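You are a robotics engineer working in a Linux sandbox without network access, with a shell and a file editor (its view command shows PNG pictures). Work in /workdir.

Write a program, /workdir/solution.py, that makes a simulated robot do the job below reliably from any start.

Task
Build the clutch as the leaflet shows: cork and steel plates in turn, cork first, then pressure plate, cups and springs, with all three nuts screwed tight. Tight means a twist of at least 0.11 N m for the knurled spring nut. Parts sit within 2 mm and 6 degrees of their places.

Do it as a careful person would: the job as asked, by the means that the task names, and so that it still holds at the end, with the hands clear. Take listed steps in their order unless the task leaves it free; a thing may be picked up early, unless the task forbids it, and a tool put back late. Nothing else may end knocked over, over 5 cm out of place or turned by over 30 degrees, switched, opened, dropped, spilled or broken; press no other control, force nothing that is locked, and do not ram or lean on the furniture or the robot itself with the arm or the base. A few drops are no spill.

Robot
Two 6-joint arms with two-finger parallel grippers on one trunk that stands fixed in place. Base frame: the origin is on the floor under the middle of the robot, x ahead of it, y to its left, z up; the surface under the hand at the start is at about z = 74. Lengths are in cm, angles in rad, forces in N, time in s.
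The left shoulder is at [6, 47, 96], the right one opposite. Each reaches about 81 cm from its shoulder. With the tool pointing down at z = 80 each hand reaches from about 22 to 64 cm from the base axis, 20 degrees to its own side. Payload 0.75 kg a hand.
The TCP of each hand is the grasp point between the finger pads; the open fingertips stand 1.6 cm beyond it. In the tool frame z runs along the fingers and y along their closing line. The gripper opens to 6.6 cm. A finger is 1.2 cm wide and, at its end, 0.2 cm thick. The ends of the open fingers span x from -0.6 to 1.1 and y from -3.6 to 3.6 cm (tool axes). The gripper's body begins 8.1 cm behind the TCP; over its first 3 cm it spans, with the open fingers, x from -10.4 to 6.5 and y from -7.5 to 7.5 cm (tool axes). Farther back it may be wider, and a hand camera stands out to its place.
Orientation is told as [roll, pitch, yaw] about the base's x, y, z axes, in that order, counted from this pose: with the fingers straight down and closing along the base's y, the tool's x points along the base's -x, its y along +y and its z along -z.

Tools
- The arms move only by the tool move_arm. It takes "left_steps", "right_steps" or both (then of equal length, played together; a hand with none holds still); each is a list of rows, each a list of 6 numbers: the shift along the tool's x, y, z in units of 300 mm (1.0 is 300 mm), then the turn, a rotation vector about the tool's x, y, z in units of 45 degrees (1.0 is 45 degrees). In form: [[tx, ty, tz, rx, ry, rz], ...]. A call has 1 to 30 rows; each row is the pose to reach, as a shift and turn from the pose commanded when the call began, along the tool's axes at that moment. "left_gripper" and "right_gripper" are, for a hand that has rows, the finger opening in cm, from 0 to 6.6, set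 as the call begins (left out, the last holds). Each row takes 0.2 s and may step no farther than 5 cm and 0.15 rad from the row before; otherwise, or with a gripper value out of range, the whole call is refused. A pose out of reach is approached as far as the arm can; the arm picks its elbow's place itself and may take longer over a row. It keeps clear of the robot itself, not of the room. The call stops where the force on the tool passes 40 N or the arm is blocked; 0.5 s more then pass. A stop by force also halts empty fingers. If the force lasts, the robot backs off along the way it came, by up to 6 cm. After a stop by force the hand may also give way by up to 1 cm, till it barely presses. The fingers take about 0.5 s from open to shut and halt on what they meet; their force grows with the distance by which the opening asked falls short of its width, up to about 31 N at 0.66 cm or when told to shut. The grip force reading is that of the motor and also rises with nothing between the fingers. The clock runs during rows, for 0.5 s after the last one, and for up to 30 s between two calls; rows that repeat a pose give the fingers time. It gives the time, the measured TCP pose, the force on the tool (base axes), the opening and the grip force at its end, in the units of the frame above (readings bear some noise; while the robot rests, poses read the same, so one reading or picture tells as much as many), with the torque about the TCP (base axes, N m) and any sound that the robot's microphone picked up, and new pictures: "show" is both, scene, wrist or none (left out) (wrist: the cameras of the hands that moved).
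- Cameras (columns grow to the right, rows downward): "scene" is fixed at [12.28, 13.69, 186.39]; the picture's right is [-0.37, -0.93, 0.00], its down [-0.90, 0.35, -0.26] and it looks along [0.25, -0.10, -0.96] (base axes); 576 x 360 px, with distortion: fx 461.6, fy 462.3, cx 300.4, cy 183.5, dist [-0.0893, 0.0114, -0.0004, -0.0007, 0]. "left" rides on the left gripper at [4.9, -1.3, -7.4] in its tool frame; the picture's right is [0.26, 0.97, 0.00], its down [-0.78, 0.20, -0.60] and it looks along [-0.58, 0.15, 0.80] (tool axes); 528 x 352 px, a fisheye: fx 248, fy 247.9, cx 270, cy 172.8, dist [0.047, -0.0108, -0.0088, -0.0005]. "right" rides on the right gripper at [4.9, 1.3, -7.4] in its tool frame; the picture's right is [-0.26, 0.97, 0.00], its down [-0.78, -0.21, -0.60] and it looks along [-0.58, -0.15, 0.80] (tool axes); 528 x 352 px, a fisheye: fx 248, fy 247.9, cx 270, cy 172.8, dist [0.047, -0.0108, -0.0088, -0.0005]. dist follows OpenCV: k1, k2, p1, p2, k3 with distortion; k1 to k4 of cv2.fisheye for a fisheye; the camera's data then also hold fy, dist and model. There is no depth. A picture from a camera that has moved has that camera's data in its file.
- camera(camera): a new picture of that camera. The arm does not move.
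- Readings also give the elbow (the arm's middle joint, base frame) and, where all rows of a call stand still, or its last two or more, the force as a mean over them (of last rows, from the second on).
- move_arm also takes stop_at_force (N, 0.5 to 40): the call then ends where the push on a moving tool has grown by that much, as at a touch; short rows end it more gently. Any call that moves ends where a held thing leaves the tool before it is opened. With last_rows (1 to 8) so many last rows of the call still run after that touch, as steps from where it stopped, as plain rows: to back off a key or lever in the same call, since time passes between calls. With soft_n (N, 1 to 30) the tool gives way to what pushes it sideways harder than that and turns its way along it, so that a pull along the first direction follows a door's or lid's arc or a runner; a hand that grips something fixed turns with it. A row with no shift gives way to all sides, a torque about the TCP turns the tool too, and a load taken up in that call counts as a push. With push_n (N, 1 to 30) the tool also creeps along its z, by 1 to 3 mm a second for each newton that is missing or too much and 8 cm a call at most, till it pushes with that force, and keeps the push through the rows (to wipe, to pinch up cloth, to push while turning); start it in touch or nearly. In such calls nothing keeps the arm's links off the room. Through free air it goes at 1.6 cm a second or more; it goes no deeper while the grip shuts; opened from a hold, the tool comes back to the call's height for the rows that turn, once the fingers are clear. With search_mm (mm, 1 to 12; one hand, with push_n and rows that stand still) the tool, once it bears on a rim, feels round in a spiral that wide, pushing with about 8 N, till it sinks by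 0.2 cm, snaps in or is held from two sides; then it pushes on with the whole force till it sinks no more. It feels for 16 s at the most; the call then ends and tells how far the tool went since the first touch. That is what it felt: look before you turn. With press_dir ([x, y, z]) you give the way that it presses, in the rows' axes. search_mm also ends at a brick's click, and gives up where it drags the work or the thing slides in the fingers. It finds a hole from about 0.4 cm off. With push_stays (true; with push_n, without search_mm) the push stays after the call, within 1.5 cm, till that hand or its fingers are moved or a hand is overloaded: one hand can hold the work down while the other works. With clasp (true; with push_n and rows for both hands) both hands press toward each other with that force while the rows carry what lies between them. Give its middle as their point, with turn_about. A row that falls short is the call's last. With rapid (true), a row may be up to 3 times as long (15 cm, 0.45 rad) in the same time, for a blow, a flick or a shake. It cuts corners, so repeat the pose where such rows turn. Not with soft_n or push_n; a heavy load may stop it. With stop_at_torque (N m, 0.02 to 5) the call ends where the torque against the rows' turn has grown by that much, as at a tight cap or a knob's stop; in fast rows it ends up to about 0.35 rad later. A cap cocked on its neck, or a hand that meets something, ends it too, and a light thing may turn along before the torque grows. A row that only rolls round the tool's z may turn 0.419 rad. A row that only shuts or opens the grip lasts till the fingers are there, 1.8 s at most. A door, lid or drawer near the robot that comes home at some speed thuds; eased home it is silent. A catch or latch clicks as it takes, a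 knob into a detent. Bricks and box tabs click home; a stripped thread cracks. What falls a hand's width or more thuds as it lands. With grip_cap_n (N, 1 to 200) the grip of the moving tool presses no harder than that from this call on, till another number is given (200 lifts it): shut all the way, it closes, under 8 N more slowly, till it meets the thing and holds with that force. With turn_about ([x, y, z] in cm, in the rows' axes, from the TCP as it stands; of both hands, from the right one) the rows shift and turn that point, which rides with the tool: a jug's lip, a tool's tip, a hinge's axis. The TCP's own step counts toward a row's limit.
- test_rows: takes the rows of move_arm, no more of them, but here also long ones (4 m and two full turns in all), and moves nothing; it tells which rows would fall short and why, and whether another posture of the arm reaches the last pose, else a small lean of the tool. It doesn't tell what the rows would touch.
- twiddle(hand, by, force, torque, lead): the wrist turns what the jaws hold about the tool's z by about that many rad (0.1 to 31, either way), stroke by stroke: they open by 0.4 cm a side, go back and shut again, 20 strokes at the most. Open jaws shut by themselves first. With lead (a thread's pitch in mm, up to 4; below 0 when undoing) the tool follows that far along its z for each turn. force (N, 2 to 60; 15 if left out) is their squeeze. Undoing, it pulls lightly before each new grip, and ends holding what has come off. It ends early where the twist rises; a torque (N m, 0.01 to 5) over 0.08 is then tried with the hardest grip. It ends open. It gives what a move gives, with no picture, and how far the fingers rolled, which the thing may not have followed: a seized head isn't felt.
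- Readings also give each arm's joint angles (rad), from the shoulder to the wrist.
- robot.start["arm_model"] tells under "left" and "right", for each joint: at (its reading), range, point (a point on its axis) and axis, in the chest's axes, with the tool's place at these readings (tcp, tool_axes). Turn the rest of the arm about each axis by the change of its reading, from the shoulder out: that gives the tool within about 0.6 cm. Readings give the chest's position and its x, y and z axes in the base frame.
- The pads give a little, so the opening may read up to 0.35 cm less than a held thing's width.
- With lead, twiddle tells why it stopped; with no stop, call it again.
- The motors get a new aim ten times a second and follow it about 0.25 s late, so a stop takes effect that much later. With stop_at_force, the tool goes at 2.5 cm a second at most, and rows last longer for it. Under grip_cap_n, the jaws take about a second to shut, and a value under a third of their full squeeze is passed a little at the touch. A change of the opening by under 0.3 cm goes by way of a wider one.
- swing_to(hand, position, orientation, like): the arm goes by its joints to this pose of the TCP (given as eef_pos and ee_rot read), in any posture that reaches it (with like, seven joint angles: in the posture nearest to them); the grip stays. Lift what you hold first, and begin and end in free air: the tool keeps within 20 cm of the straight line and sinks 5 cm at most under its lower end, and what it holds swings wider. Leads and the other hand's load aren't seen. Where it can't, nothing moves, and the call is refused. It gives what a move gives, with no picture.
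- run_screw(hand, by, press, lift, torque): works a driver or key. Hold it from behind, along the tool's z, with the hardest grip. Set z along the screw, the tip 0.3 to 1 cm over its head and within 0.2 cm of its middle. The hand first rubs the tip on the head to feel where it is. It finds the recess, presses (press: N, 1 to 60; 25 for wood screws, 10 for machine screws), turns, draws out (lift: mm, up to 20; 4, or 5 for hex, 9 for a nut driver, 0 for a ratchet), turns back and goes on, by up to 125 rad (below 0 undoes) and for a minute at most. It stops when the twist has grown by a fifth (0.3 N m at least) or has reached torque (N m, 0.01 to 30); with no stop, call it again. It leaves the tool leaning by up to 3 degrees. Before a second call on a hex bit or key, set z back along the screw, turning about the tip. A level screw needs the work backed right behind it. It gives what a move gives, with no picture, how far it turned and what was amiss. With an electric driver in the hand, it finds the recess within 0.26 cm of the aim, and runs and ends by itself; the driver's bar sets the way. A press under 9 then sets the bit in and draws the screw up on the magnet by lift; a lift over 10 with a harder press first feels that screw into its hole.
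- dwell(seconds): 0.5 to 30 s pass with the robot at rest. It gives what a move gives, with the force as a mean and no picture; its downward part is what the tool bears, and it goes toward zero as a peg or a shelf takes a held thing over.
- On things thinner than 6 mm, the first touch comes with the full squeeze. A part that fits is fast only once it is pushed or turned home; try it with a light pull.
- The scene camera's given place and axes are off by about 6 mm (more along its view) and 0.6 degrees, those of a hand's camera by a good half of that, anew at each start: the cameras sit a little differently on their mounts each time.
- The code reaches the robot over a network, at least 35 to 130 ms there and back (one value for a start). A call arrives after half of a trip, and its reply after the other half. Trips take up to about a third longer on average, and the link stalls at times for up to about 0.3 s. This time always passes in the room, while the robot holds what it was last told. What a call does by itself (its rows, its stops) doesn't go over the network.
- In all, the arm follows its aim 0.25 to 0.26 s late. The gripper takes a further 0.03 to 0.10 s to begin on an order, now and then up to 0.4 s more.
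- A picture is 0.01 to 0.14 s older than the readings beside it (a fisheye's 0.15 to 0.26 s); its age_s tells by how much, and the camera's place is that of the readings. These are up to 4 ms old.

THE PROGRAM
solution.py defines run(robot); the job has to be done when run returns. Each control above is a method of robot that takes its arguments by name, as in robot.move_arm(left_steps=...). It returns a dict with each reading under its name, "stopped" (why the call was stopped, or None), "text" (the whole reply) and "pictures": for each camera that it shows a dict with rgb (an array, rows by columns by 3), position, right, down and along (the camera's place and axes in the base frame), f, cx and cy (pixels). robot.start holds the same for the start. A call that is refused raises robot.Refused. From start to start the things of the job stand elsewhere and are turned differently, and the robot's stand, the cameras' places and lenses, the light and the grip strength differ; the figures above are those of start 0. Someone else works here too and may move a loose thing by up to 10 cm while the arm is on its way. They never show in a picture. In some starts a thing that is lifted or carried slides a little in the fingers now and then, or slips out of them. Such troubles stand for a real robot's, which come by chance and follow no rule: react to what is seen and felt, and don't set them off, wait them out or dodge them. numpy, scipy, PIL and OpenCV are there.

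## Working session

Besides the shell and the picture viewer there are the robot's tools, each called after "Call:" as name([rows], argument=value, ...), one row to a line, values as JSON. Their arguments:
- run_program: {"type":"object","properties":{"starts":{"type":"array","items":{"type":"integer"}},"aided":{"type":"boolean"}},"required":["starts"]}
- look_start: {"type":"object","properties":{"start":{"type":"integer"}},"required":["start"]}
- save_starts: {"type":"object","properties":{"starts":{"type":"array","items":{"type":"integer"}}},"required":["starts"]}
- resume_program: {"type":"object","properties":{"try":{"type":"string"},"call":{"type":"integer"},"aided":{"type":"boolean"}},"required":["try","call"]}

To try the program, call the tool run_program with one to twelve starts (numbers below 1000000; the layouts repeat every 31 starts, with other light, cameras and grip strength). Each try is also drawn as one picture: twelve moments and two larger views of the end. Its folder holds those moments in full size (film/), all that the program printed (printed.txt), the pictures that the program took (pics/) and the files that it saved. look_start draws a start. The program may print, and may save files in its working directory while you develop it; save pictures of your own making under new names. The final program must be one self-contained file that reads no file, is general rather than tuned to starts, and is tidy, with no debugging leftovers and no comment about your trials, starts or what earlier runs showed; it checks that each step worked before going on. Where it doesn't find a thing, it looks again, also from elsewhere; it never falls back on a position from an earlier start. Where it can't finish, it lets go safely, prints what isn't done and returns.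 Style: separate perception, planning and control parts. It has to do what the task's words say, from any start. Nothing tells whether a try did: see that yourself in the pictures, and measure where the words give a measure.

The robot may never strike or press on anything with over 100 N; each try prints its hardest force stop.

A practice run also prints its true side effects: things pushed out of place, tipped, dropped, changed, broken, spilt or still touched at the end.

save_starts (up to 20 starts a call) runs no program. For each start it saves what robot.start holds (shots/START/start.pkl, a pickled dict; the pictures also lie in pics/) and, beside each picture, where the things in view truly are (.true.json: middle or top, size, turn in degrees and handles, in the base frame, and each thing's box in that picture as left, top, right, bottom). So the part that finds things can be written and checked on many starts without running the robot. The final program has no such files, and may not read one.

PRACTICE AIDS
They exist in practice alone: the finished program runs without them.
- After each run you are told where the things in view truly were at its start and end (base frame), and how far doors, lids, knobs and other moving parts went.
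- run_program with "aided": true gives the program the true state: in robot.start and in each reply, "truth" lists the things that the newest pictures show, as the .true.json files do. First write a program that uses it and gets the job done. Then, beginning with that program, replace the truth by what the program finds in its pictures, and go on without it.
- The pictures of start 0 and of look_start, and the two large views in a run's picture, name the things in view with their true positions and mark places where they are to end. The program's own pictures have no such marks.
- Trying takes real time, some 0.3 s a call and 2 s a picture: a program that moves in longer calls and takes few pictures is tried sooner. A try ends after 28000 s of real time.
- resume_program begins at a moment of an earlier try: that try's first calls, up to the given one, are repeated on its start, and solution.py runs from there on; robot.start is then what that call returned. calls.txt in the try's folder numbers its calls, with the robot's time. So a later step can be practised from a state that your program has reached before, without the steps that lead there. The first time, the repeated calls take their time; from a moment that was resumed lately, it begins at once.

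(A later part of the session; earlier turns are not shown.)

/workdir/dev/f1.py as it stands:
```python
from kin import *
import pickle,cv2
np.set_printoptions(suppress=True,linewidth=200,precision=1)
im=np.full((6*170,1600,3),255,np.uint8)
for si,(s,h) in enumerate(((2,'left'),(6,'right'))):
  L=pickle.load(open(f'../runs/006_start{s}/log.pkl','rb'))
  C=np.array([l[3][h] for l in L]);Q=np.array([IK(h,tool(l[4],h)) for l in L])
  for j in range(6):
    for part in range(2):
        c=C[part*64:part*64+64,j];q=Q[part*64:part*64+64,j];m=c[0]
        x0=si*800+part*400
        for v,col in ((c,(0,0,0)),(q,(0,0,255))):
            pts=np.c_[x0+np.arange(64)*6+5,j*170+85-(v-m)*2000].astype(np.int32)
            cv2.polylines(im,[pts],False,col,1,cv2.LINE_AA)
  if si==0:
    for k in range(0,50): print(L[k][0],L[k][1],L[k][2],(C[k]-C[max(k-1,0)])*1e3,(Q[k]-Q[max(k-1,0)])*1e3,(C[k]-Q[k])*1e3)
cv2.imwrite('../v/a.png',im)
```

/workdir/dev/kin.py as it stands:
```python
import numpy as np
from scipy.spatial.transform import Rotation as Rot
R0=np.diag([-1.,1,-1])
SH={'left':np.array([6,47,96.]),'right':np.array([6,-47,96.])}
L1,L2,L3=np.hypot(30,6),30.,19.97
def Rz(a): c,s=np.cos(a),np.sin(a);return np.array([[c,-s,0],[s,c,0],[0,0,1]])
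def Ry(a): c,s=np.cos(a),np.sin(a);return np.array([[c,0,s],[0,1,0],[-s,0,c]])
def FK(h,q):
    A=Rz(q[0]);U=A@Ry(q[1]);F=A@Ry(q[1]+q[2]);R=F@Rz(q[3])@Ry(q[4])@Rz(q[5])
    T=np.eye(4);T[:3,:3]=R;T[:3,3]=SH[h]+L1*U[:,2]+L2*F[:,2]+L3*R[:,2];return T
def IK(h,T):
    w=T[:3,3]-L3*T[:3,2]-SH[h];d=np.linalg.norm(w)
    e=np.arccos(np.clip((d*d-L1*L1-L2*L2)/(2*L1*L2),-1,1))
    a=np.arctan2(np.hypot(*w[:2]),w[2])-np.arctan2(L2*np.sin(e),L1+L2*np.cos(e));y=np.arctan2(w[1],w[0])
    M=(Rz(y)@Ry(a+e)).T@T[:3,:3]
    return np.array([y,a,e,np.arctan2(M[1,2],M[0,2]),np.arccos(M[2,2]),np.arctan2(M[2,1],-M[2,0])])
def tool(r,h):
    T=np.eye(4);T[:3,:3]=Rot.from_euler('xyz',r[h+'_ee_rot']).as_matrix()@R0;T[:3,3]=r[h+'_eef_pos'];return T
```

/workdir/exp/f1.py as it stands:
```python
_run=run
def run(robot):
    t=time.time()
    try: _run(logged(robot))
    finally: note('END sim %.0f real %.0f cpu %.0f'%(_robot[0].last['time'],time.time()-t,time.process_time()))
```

```bash
cd /workdir; ls; wc -l src/*.py dev/*.py exp/f1.py; cat build.sh
```

```text
__pycache__
build.sh
dev
exp
pics
runs
shots
solution.py
src
start0
v
   202 src/a_geometry.py
   468 src/b_shapes.py
   400 src/c_vision.py
   143 src/d_calibration.py
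   208 src/e_scene.py
    99 src/h_space.py
   292 src/i_plan.py
   174 src/k_arm.py
   154 src/l_work.py
   122 src/m_survey.py
   131 src/n_fit.py
   120 src/o_nut.py
   136 src/p_job.py
    76 dev/base.py
    17 dev/f1.py
    20 dev/g1.py
    34 dev/g2.py
    21 dev/g3.py
    33 dev/g4.py
    16 dev/g5.py
    31 dev/g6.py
    19 dev/g7.py
    20 dev/h1.py
    35 dev/h2.py
    55 dev/harness.py
    18 dev/kin.py
    88 dev/lib.py
    11 dev/mont.py
    44 dev/p1.py
     4 dev/p2.py
    13 dev/p3.py
     7 dev/t1.py
    16 dev/t10.py
    31 dev/t11.py
    30 dev/t12.py
    15 dev/t13.py
    14 dev/t2.py
    17 dev/t3.py
    23 dev/t4.py
     9 dev/t5.py
    16 dev/t6.py
    13 dev/t7.py
     7 dev/t8.py
     9 dev/t9.py
    11 dev/tr.py
     9 dev/u1.py
    10 dev/u2.py
    19 dev/u3.py
    16 dev/u4.py
    17 dev/w1.py
     8 dev/w2.py
    15 dev/w3.py
    33 dev/w4.py
    16 dev/w5.py
     9 dev/w6.py
    25 dev/w7.py
    17 dev/w8.py
     5 exp/f1.py
  3621 total
#!/bin/bash
# build.sh            -> final solution.py ;  build.sh exp.py -> solution.py with harness + experiment
cd /workdir
if [ -z "$1" ]; then cat src/*.py > solution.py; else (echo "import os;os.environ['OPENBLAS_NUM_THREADS']='1'"; cat src/*.py dev/harness.py "$@") > solution.py; fi
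python3 -m py_compile solution.py && wc -l solution.py
```

```bash
cd /workdir; cat src/a_geometry.py src/b_shapes.py
```

```text
import itertools
from collections import namedtuple

import cv2
import numpy as np
from scipy.spatial.transform import Rotation

cv2.setNumThreads(1)

TABLE = 74.0
UP = np.array([0.0, 0.0, 1.0])
DOWNWARD = np.diag([-1.0, 1.0, -1.0])
DEG = np.pi / 180
SIDES = {"left": 1, "right": -1}


class Setback(Exception):
    """A step did not work out, and can be tried again."""


class Impasse(Exception):
    """The job cannot go on."""


def first(option):
    return option[0]


# --------------------------------------------------------------------------
# Geometry: poses are 4 x 4 matrices, lengths are in cm
# --------------------------------------------------------------------------

def turn(vector):
    return cv2.Rodrigues(np.asarray(vector, float))[0]


def turn_vector(rotation):
    return Rotation.from_matrix(rotation).as_rotvec()


def rot_x(angle):
    c, s = np.cos(angle), np.sin(angle)
    return np.array([[1, 0, 0], [0, c, -s], [0, s, c]])


def rot_y(angle):
    c, s = np.cos(angle), np.sin(angle)
    return np.array([[c, 0, s], [0, 1, 0], [-s, 0, c]])


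def rot_z(angle):
    c, s = np.cos(angle), np.sin(angle)
    return np.array([[c, -s, 0], [s, c, 0], [0, 0, 1]])


def pose(rotation=None, place=(0, 0, 0)):
    matrix = np.eye(4)
    if rotation is not None:
        matrix[:3, :3] = rotation
    matrix[:3, 3] = place
    return matrix


def flat_pose(x, y, z, yaw=0.0):
    return pose(rot_z(yaw), (x, y, z))


def inverse(matrix):
    return pose(matrix[:3, :3].T, -matrix[:3, :3].T @ matrix[:3, 3])


def apply(matrix, points):
    return np.asarray(points) @ matrix[:3, :3].T + matrix[:3, 3]


def step_pose(step):
    """The pose of a shift and a rotation vector."""
    return pose(turn(step[3:]), step[:3])


def step_between(start, end):
    """Shift and rotation vector from one pose to another, in the first one's axes."""
    change = inverse(start) @ end
    return np.r_[change[:3, 3], turn_vector(change[:3, :3])]


def blend(start, end, share):
    return start @ step_pose(share * step_between(start, end))


def shifted(matrix, shift):
    return pose(matrix[:3, :3], matrix[:3, 3] + shift)


def raised(matrix, height):
    return shifted(matrix, height * UP)


def rolled(tool, pivot, angle):
    """A pose turned about a line along its z through a point of its own frame."""
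    return tool @ pose(rot_z(angle), pivot - rot_z(angle) @ pivot)


def swivelled(tool, pivot, angle):
    """A pose turned clockwise about the vertical through a point of its own frame."""
    centre = apply(tool, pivot)
    return pose(rot_z(-angle), centre - rot_z(-angle) @ centre) @ tool


def yaw_of(matrix):
    return np.arctan2(matrix[1, 0] - matrix[0, 1], matrix[0, 0] + matrix[1, 1])


def lean_of(matrix):
    """Angle between a pose's z axis and the vertical."""
    return np.arccos(np.clip(matrix[2, 2], -1, 1))


def wrap(angle, period=2 * np.pi):
    return (angle + period / 2) % period - period / 2


def unit(vector):
    return vector / (np.linalg.norm(vector, axis=-1, keepdims=True) + 1e-12)


def apart(a, b):
    """Horizontal distance between two poses."""
    return np.hypot(*(a[:2, 3] - b[:2, 3]))


def heading(angle):
    return np.array([np.cos(angle), np.sin(angle), 0.0])


def box_distance(points, low, high):
    """Signed distance from points to an axis-aligned box."""
    excess = np.maximum(np.asarray(low) - points, points - np.asarray(high))
    return np.linalg.norm(np.maximum(excess, 0), axis=-1) + np.minimum(excess.max(-1), 0)


def cylinder_distance(points, radius, low, high):
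    """Signed distance from points to a cylinder about the z axis."""
    across = np.hypot(points[..., 0], points[..., 1]) - radius
    along = np.maximum(low - points[..., 2], points[..., 2] - high)
    outside = np.hypot(np.maximum(across, 0), np.maximum(along, 0))
    return outside + np.minimum(np.maximum(across, along), 0)


class Linkage:
    """Kinematics of one arm.

    Its joints are heading, shoulder (from upright), elbow (from straight),
    forearm roll, wrist pitch and wrist roll.
    """

    def __init__(self, model, chest):
        points = np.array(model["point"])
        self.shoulder = points[1] + chest
        self.upper = np.linalg.norm(points[3] - points[1])
        self.fore = np.linalg.norm(points[5] - points[3])
        self.hand = np.linalg.norm(model["tcp"] - points[5])

    def forward(self, q):
        upper = rot_z(q[0]) @ rot_y(q[1])
        fore = upper @ rot_y(q[2])
        hand = fore @ rot_z(q[3]) @ rot_y(q[4]) @ rot_z(q[5])
        reach = self.upper * upper[:, 2] + self.fore * fore[:, 2] + self.hand * hand[:, 2]
        return pose(hand, self.shoulder + reach)

    def axes(self, q):
        """The direction of each joint's axis and a point on it."""
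        turns, frame = [], np.eye(3)
        for angle, about in zip(q, (rot_z, rot_y, rot_y, rot_z, rot_y, rot_z)):
            frame = frame @ about(angle)
            turns.append(frame)
        elbow = self.shoulder + self.upper * turns[1][:, 2]
        wrist = elbow + self.fore * turns[2][:, 2]
        return (np.array([frame[:, k] for frame, k in zip(turns, (2, 1, 1, 2, 1, 2))]),
                np.array([self.shoulder, self.shoulder, elbow, wrist, wrist, wrist]))

    def joints(self, tool, least_elbow=0.0):
        """The joints for a pose, or for the nearest one that leaves the elbow so much bent."""
        wrist = tool[:3, 3] - self.hand * tool[:3, 2] - self.shoulder
        cosine = (wrist @ wrist - self.upper ** 2 - self.fore ** 2) / (2 * self.upper * self.fore)
        elbow = np.arccos(np.clip(cosine, -1, np.cos(least_elbow)))
        shoulder = np.arctan2(np.hypot(wrist[0], wrist[1]), wrist[2]) - np.arctan2(
            self.fore * np.sin(elbow), self.upper + self.fore * np.cos(elbow))
        bearing = np.arctan2(wrist[1], wrist[0])
        hand = (rot_z(bearing) @ rot_y(shoulder + elbow)).T @ tool[:3, :3]
        return np.array([bearing, shoulder, elbow, np.arctan2(hand[1, 2], hand[0, 2]),
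                         np.arccos(np.clip(hand[2, 2], -1, 1)),
                         np.arctan2(hand[2, 1], -hand[2, 0])])

    def levers(self, q):
        """How far the hand lies out from the shoulder, the elbow and the wrist, in arm lengths."""
        hand = 0.4 * self.hand * (np.sin(q[1] + q[2]) * np.cos(q[4])
                                  + np.cos(q[1] + q[2]) * np.sin(q[4]) * np.cos(q[3]))
        fore = hand + self.fore * np.sin(q[1] + q[2])
        return np.array([fore + self.upper * np.sin(q[1]), fore, hand]) / (self.upper + self.fore)


# --------------------------------------------------------------------------
# Perception: the shapes of things, as the edges that an eye sees of them
#
# edges(eye) gives points, tangents and whether each is in sight, all in the
# thing's own frame.
# --------------------------------------------------------------------------

def arc(radius, height, count, start=0.0, end=2 * np.pi, centre=(0, 0)):
    angle = start + (np.arange(count) + 0.5) / count * (end - start)
    cos, sin, zero = np.cos(angle), np.sin(angle), np.zeros(count)
    return (np.c_[centre[0] + radius * cos, centre[1] + radius * sin, zero + height],
            np.c_[-sin, cos, zero])


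def line(start, end, count):
    start, end = np.array(start, float), np.array(end, float)
    share = (np.arange(count)[:, None] + 0.5) / count
    return start + share * (end - start), np.tile(unit(end - start), (count, 1))


def joined(pieces):
    return tuple(np.concatenate(column) for column in zip(*pieces))


def repeated(pieces, count):
    """Edges copied evenly round the z axis."""
    points, tangents = joined(pieces)
    turns = [rot_z(2 * np.pi * k / count).T for k in range(count)]
    return joined([(points @ r, tangents @ r) for r in turns])


def rectangle(low, high, height, count):
    corners = [(low[0], low[1]), (high[0], low[1]), (high[0], high[1]), (low[0], high[1])]
    return joined([line((*corners[k - 1], height), (*corners[k], height), count) for k in range(4)])


def flanks(eye, radius, low, high, count, centre=(0, 0)):
    """The two outline edges of an upright cylinder."""
    offset = eye[:2] - np.asarray(centre)
    spread = np.arccos(min(radius / (np.hypot(*offset) + 1e-9), 1.0))
    bearing = np.arctan2(offset[1], offset[0])
    feet = [centre + radius * heading(bearing + side * spread)[:2] for side in (-1, 1)]
    return joined([line((*foot, low), (*foot, high), count) for foot in feet])


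def sight_at(points, eye, height):
    """Where the lines of sight from points to the eye pass a height."""
    share = (height - points[:, 2]) / (eye[2] - points[:, 2])
    return points + share[:, None] * (eye - points)


def everything(edges):
    return (*edges, np.ones(len(edges[0]), bool))


def screened(screens, place, points, eye):
    """Whether any of some things hides each point of a shape that stands at a place."""
    hidden = np.zeros(len(points), bool)
    for screen in screens:
        local = inverse(screen.pose) @ place
        hidden |= screen.shape.hides(apply(local, points), apply(local, eye))
    return hidden


class Thing:
    """Something in the room: its shape and where it was last seen."""

    def __init__(self, shape, place):
        self.shape, self.pose, self.mishaps = shape, place, 0


class Screened:
    """A shape near a place, less the edges that other things hide from one camera."""

    def __init__(self, shape, place, screens, camera):
        eye = apply(inverse(place), camera[:3, 3])
        self.shape, self.open = shape, ~screened(screens, place, shape.edges(eye)[0], eye)

    def edges(self, eye):
        points, tangents, seen = self.shape.edges(eye)
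        return points, tangents, seen & self.open


class Fingertips:
    """The outlines of the two fingertips, in the tool's frame."""

    far, near, end, thick = -0.15, 0.8, 1.6, 0.27
    far_slope, near_slope, toe_in, back_slope = 0.36, 0.207, 0.1, 0.415

    def __init__(self, gap):
        self.gap = gap

    def corners(self, side, rise):
        """Far and near corners of the pad, then of the back, at a height over the tip."""
        pad = self.gap / 2 + self.toe_in * rise
        back = self.gap / 2 + min(self.thick + self.back_slope * rise, 2.5)
        return np.array([(x, side * y, self.end - rise) for y in (pad, back) for x in (
            self.far - self.far_slope * rise, self.near + self.near_slope * rise)])

    def edges(self, eye):
        pieces = []
        for side in (-1, 1):
            tip, upper = self.corners(side, 0), self.corners(side, 2.5)
            pieces += [line(tip[0], tip[1], 10), line(tip[0], upper[0], 14), line(tip[3], upper[3], 14)]
        return everything(joined(pieces))

    def hulls(self):
        """Convex pieces that enclose the fingers."""
        for side in (-1, 1):
            yield np.r_[self.corners(side, 0), self.corners(side, 5.4)]
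            yield np.r_[self.corners(side, 4), self.corners(side, 8.5)]
            yield np.array([(x, side * (self.gap / 2 + y), z) for y in (0.4, 2.45) for x, z in (
                (1.8, -3.8), (2.65, -4.6), (2.95, -5.2), (2.9, -5.9), (2.2, -7.5), (0, -7.5))])


class Tray:
    """A white board with four pairs of rails; its frame lies on the table amid the rails."""

    name, size = "tray", 24.0
    half_depth, inner, outer, top, peg_top = 13.55, 19.65, 13.45, 1.4, 2.3
    rail_top, rail_half_length, rail_half_width, rail_spacing = 2.3, 5.5, 0.3, 2.2
    slot_x, slot_y = 6.8, 6.9

    def __init__(self, side):
        self.side = side

    def bounds(self):
        ends = sorted((self.side * self.outer, -self.side * self.inner))
        return np.array([-self.half_depth, ends[0]]), np.array([self.half_depth, ends[1]])

    def slots(self):
        return np.array([(x * self.slot_x, y * self.slot_y) for x in (-1, 1) for y in (-1, 1)])

    def rails(self):
        return np.array([slot + (0, side * self.rail_spacing) for slot in self.slots() for side in (-1, 1)])

    def pegs(self):
        return np.array([(x, -16.8 * self.side) for x in np.linspace(-10.4, 10.4, 4 + self.side)])

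    def rests(self):
        """Where a plate can lie clear of the board: on two rails, or on a rail and a corner peg."""
        return np.r_[self.slots(), [(x, -12.55 * self.side) for x in (-9.75, 9.75)]]

    def distance(self, points):
        low, high = self.bounds()
        rail = np.array([self.rail_half_length, self.rail_half_width, self.rail_top])
        rails = box_distance(points[:, None] - np.c_[self.rails(), np.zeros(8)], -rail, rail)
        pegs = cylinder_distance(points[:, None] - np.c_[self.pegs(), np.zeros(4 + self.side)], 0.25, 0, self.peg_top)
        return np.c_[box_distance(points, (*low, 0), (*high, self.top)), rails, pegs].min(axis=1)

    def outline(self):
        rails = [line((x - 3, y, 0), (x + 3, y, 0), 8) for x, y in self.rails()]
        return joined([rectangle(*self.bounds(), 0, 50)] + rails)

    def edges(self, eye):
        pieces = [rectangle(*self.bounds(), self.top, 50)]
        for x, y in self.rails():
            for side in (-1, 1):
                edge = y + side * self.rail_half_width
                pieces.append(line((x - 2.4, edge, self.rail_top), (x + 2.4, edge, self.rail_top), 5))
        return everything(joined(pieces))


class Leaflet:
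    """A board that leans back on a stand; its frame lies amid its lower edge, with x to the back."""

    name, size = "leaflet", 38.0
    half_width, length, lean, foot = 21.0, 29.7, 30 * DEG, 0.7

    def board(self):
        return pose(rot_y(self.lean), (0, 0, self.foot))

    def corners(self):
        return apply(self.board(), [(0, side * self.half_width, rise) for side, rise in (
            (-1, 0), (1, 0), (1, self.length), (-1, self.length))])

    def hulls(self):
        return [np.r_[self.corners(), self.corners() * (1, 1, 0)]]

    def edges(self, eye):
        corners = self.corners()
        return everything(joined([line(corners[k - 1], corners[k], 40) for k in range(4)]))

    def distance(self, points):
        return box_distance(apply(inverse(self.board()), points),
                            (0, -self.half_width, -10), (25, self.half_width, self.length))


class Part:
    """What the loose parts share: they are round and reach from `bottom` to `top` along their z."""

    def hides(self, points, eye):
        """Whether the part lies between each point and the eye."""
        hidden = np.zeros(len(points), bool)
        for height in np.linspace(self.bottom, self.top, 2 + int((self.top - self.bottom) / 0.5)):
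            between = (height - points[:, 2]) * np.sign(eye[2] - height) > 0.08
            hidden |= between & (self.distance(sight_at(points, eye, height)) < 0.08)
        return hidden

    def hulls(self):
        return [self.extent()]

    def extent(self):
        """Points round the part's widest."""
        return np.concatenate([arc(self.size - 0.3, height, 12)[0] for height in (self.bottom, self.top)])


class Plate(Part):
    """What the plates share; a plate's frame lies on its top."""

    size, top, reversible, drop, close_look = 5.7, 0.0, False, 0.1, 20
    seated_merit, most_hang, touch_radius = 0.25, 0.35, 4.3

    @property
    def bottom(self):
        return -self.thick

    def outline(self):
        return joined([arc(self.inner, 0, 60), arc(self.outer, 0, 80)])

    def distance(self, points):
        return np.maximum(cylinder_distance(points, self.outer, -self.thick, 0),
                          self.inner - np.hypot(points[:, 0], points[:, 1]))


class CorkPlate(Plate):
    """A ring with six outer tabs and eighteen cork pads."""

    name, symmetry = "cork plate", 6
    inner, outer, thick = 3.75, 5.08, 0.3
    tab_end, tab_half_width = 5.56, 0.585
    pad_inner, pad_outer, pad_half_angle = 3.76, 5.04, 8 * DEG

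    def edges(self, eye):
        half, inside, outside = self.pad_half_angle, self.pad_inner, self.pad_outer
        pad = [arc(outside, 0, 4, -half, half), arc(inside, 0, 3, -half, half)]
        pad += [line((inside + 0.1) * heading(a), (outside - 0.1) * heading(a), 3) for a in (-half, half)]
        width, level = self.tab_half_width, -0.08
        tab = [arc(self.tab_end, level, 5, -0.08, 0.08)]
        tab += [line((outside + 0.1, y, level), (self.tab_end - 0.1, y, level), 2) for y in (-width, width)]
        return everything(joined([repeated(pad, 18), repeated(tab, 6)]))


class SteelPlate(Plate):
    """A ring with six inner teeth."""

    name, symmetry = "steel plate", 6
    inner, outer, thick = 3.61, 4.955, 0.2
    tooth_end, tooth_half_width = 3.31, 0.4

    def edges(self, eye):
        width = self.tooth_half_width
        sector = [arc(self.inner, 0, 14, 0.16, np.pi / 3 - 0.16), arc(self.tooth_end, 0, 5, -0.09, 0.09),
                  arc(self.outer, 0, 22, 0, np.pi / 3)]
        sector += [line((self.tooth_end + 0.05, y, 0), (self.inner - 0.08, y, 0), 3) for y in (-width, width)]
        return everything(repeated(sector, 6))


class PressurePlate(Plate):
    """A red disc with three holes and a knob."""

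    name, symmetry = "pressure plate", 3
    inner, outer, thick = 1.0, 5.1, 0.38
    hole, hole_circle, knob, top = 0.84, 2.11, 0.6, 1.2

    def holes(self):
        return np.array([self.hole_circle * heading(k * 2 * np.pi / 3) for k in range(3)])

    def outline(self):
        return arc(self.outer, 0, 90)

    def distance(self, points):
        off_holes = np.linalg.norm(points[:, None, :2] - self.holes()[:, :2], axis=2).min(axis=1)
        return np.minimum(np.maximum(cylinder_distance(points, self.outer, -self.thick, 0), self.hole - off_holes),
                          cylinder_distance(points, self.knob, 0, self.top))

    def edges(self, eye):
        holes = repeated([arc(self.hole, 0, 24, centre=(self.hole_circle, 0))], 3)
        points, tangents = joined([arc(self.outer, 0, 90), holes])
        rim = np.arange(len(points)) < 90
        outward = np.c_[tangents[:, 1], -tangents[:, 0]] * np.where(rim, 1, -1)[:, None]
        side_shows = np.sum(outward * (eye - points)[:, :2], axis=1) > 0
        points[side_shows, 2] = -self.thick
        seen = np.ones(len(points), bool)
        for height in (0.4, 0.8, self.top):
            seen &= np.hypot(*sight_at(points, eye, height)[:, :2].T) > self.knob + 0.1
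        return points, tangents, seen


class Basket:
    """The slotted basket with hub and studs on its blue base; its frame lies on the table."""

    name, symmetry, size = "clutch basket", 1, 12.0
    base_x, base_y, base_top = 7.6, 6.8, 1.5
    gear, floor = 6.4, 4.2
    wall_inner, wall_outer, wall_top, wall_shoulder = 5.21, 5.6, 6.73, 6.6
    slot_half_width, slot_mouth = 0.66, 0.95
    hub_inner, hub_outer, hub_top, hub_ribs = 3.03, 3.3, 5.95, 3.62
    stud, stud_circle, stud_top, first_stud = 0.25, 2.11, 8.6, np.pi / 2

    def __init__(self):
        self.mounted = []

    @property
    def level(self):
        """The height of the plates put in so far."""
        return max([self.floor] + [part.pose[2, 3] for part in self.mounted if isinstance(part.shape, Plate)])

    def studs(self):
        return np.array([self.stud_circle * heading(self.first_stud + k * 2 * np.pi / 3)[:2] for k in range(3)])

    def outline(self):
        return joined([arc(self.wall_outer, 0, 60), arc(self.wall_inner, 0, 40)])

    def hulls(self):
        base = itertools.product((-self.base_x, self.base_x), (-self.base_y, self.base_y), (0, self.base_top))
        return [np.array(list(base)), np.concatenate([arc(radius, height, 12)[0] for radius, height in (
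            (self.gear + 0.2, 2), (self.wall_outer + 0.2, self.wall_top), (self.stud_circle + 0.5, self.stud_top))])]

    def off_slot(self, points):
        """How far points lie from the middle of the nearest slot."""
        angle = wrap(np.arctan2(points[..., 1], points[..., 0]), np.pi / 3)
        return np.abs(np.hypot(points[..., 0], points[..., 1]) * np.sin(angle))

    def distance(self, points):
        """A rough distance, for a hand that passes by."""
        return np.minimum.reduce([
            box_distance(points, (-self.base_x, -self.base_y, 0), (self.base_x, self.base_y, self.base_top)),
            cylinder_distance(points, self.gear + 0.2, 0, self.floor),
            cylinder_distance(points, self.wall_outer, 0, self.wall_top),
            cylinder_distance(points, self.stud_circle + 0.8, 0, self.stud_top + 0.5)])

    def close_distance(self, points, but=None):
        """The distance for fingers that reach in; `but` leaves out one stud with what is on it."""
        radius = np.hypot(points[:, 0], points[:, 1])
        wall = np.maximum.reduce([cylinder_distance(points, self.wall_outer, 0, self.wall_top),
                                  self.wall_inner - radius, self.slot_half_width + 0.1 - self.off_slot(points)])
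        hub = np.maximum(cylinder_distance(points, self.hub_outer, 0, self.hub_top), self.hub_inner - radius)
        others = [centre for k, centre in enumerate(self.studs()) if k != but]
        studs = [cylinder_distance(points - (*centre, 0), self.stud, 0, self.stud_top) for centre in others]
        parts = [part.shape.distance(apply(inverse(part.pose), points)) for part in self.mounted
                 if but is None or np.hypot(*(part.pose[:2, 3] - self.studs()[but])) > 1]
        return np.minimum.reduce([wall, hub, cylinder_distance(points, self.gear, 0, self.floor)] + studs + parts)

    def stud_edges(self, eye, lowest):
        pieces = []
        for centre in self.studs():
            pieces += [flanks(eye, self.stud, lowest, self.stud_top - 0.2, 8, centre),
                       arc(self.stud, self.stud_top, 8, centre=centre)]
        return joined(pieces)

    def wall_edges(self):
        mouth, half = self.slot_mouth / self.wall_outer + 0.02, self.slot_half_width
        sector = [arc(self.wall_outer, self.wall_top, 20, mouth, np.pi / 3 - mouth),
                  arc(self.wall_inner, self.wall_shoulder, 8, mouth, np.pi / 3 - mouth)]
        for radius, y in itertools.product((self.wall_inner, self.wall_outer), (-half, half)):
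            x = np.sqrt(radius ** 2 - y ** 2)
            sector.append(line((x, y, self.floor + 0.1), (x, y, self.wall_shoulder - 0.1), 6))
        return repeated(sector, 6)

    def solid(self, points):
        radius, height = np.hypot(points[..., 0], points[..., 1]), points[..., 2]
        top = np.interp(radius, (self.wall_inner, self.wall_outer), (self.wall_shoulder, self.wall_top))
        wall = ((radius > self.wall_inner + 0.02) & (radius < self.wall_outer - 0.02)
                & (height < top - 0.02) & (self.off_slot(points) > self.slot_half_width + 0.02))
        hub = (radius > self.hub_inner + 0.02) & (radius < self.hub_outer - 0.02) & (height < self.hub_top - 0.02)
        pack = (radius < self.wall_inner) & (height < self.level - 0.1)
        return wall | hub | pack | ((radius < self.gear) & (height < self.floor - 0.1))

    def hides(self, points, eye):
        sight = (eye - points) / np.maximum(eye[2] - points[:, 2:], 1.0)
        rises = np.linspace(0.2, 2.45, 22) ** 2
        hidden = self.solid(points[:, None] + rises[None, :, None] * sight[:, None]).any(axis=1)
        return hidden | screened(self.mounted[7:], np.eye(4), points, eye)

    def edges(self, eye):
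        points, tangents = joined([
            rectangle((-self.base_x, -self.base_y), (self.base_x, self.base_y), self.base_top, 24),
            self.wall_edges(), self.stud_edges(eye, 6.0),
            arc(self.hub_inner, self.hub_top, 60), arc(self.hub_outer, self.hub_top, 60)])
        return points, tangents, ~self.hides(points, eye)


class Sleeve(Part):
    """What cups, springs and nuts share: a round body with a bore; its frame lies at its middle.

    profile() gives the barrels (radius, low, high) that make the body and the circles (radius, height)
    that show on its outside; `tint` is the range of its redness and yellowness.
    """

    size, symmetry, close_look = 1.5, 0, 14
    seated_merit, most_hang, touch_radius = 0.1, 0.7, 0.9

    @property
    def top(self):
        return self.length / 2

    @property
    def bottom(self):
        return -self.length / 2

    def rests(self):
        """The poses in which the part can stand or lie on a level at height zero."""
        ends = [pose(rot_x(flip), self.top * UP) for flip in ((0,) if self.reversible else (0, np.pi))]
        lying = rot_y(np.pi / 2 - (self.rim - self.radius) / (self.length - 0.2))
        return ends + [pose(rot_z(yaw) @ lying, (self.rim + self.radius) / 2 * UP)
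                       for yaw in np.arange(0, 180 if self.reversible else 360, 15) * DEG]

    def edges(self, eye):
        barrels, circles = self.profile()
        bearing = np.arctan2(eye[1], eye[0])
        points, tangents = joined([arc(radius, height, 28, bearing, bearing + 2 * np.pi) for radius, height in circles] + [
            flanks(eye, radius, low + 0.1, high - 0.1, int(6 * (high - low))) for radius, low, high in barrels
            if high - low > 0.4])
        probes = points[:, None] + np.arange(0.35, 1.8, 0.15)[:, None] ** 2 * unit(eye - points)[:, None]
        seen = np.min([cylinder_distance(probes, *barrel) for barrel in barrels], axis=(0, 2)) > -0.015
        upper = eye[2] > 0
        end, bore = (self.top, self.bore) if upper else (self.bottom, self.lower_bore)
        mouth = arc(bore, end, 24)
        hole = arc(self.lower_bore if upper else self.bore, -end + self.floor, 16)
        return joined([(points, tangents, seen), (*mouth, np.full(24, abs(eye[2]) > 0.25 * np.linalg.norm(eye))),
                       (*hole, np.hypot(*sight_at(hole[0], eye, end)[:, :2].T) < bore - 0.1)])

    def distance(self, points):
        return cylinder_distance(points, self.rim, self.bottom, self.top)


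class Cup(Sleeve):
    """A grey cup with a flange at its top and a hole in its floor."""

    name, reversible = "spring cup", False
    radius, rim, length, bore, lower_bore, bevel, flange, floor = 0.8, 1.045, 2.0, 0.735, 0.335, 0.08, 0.15, 0.12
    grip, drop = 0.1, 0.8
    tint = (-0.15, -0.12), (0.06, 0.1)

    def profile(self):
        return ([(self.radius, self.bottom + self.bevel, self.top), (self.rim, self.top - self.flange, self.top)],
                [(self.rim, self.top - 0.01), (self.radius - self.bevel, self.bottom)])


class Spring(Sleeve):
    """A green coil."""

    name, reversible = "spring", True
    radius, rim, length, bore, lower_bore, bevel, floor = 0.62, 0.62, 3.0, 0.475, 0.475, 0.12, 0.0
    grip, drop = 0.45, 1.3
    tint = (-2.0, 0.05), (-0.25, 0.7)

    def profile(self):
        high = self.top - self.bevel
        return [(self.radius, -high, high)], [(self.radius, high), (self.radius, -high)]


class Nut(Sleeve):
    """A brass nut: a knurled barrel over a plain collar."""

    name, reversible = "nut", False
    radius, rim, length, bore, lower_bore, bevel, floor = 0.73, 0.73, 1.6, 0.34, 0.34, 0.085, 0.0
    collar, shoulder = 0.665, -0.255
    grip, drop = 0.45, 0.0
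    tint = (0.1, 0.52), (0.55, 2.0)

    def profile(self):
        face = self.radius - self.bevel
        return ([(self.radius, self.shoulder, self.top - self.bevel), (self.collar, self.bottom, self.top)],
                [(face, self.top), (self.radius, self.shoulder), (self.collar, self.bottom)])
```

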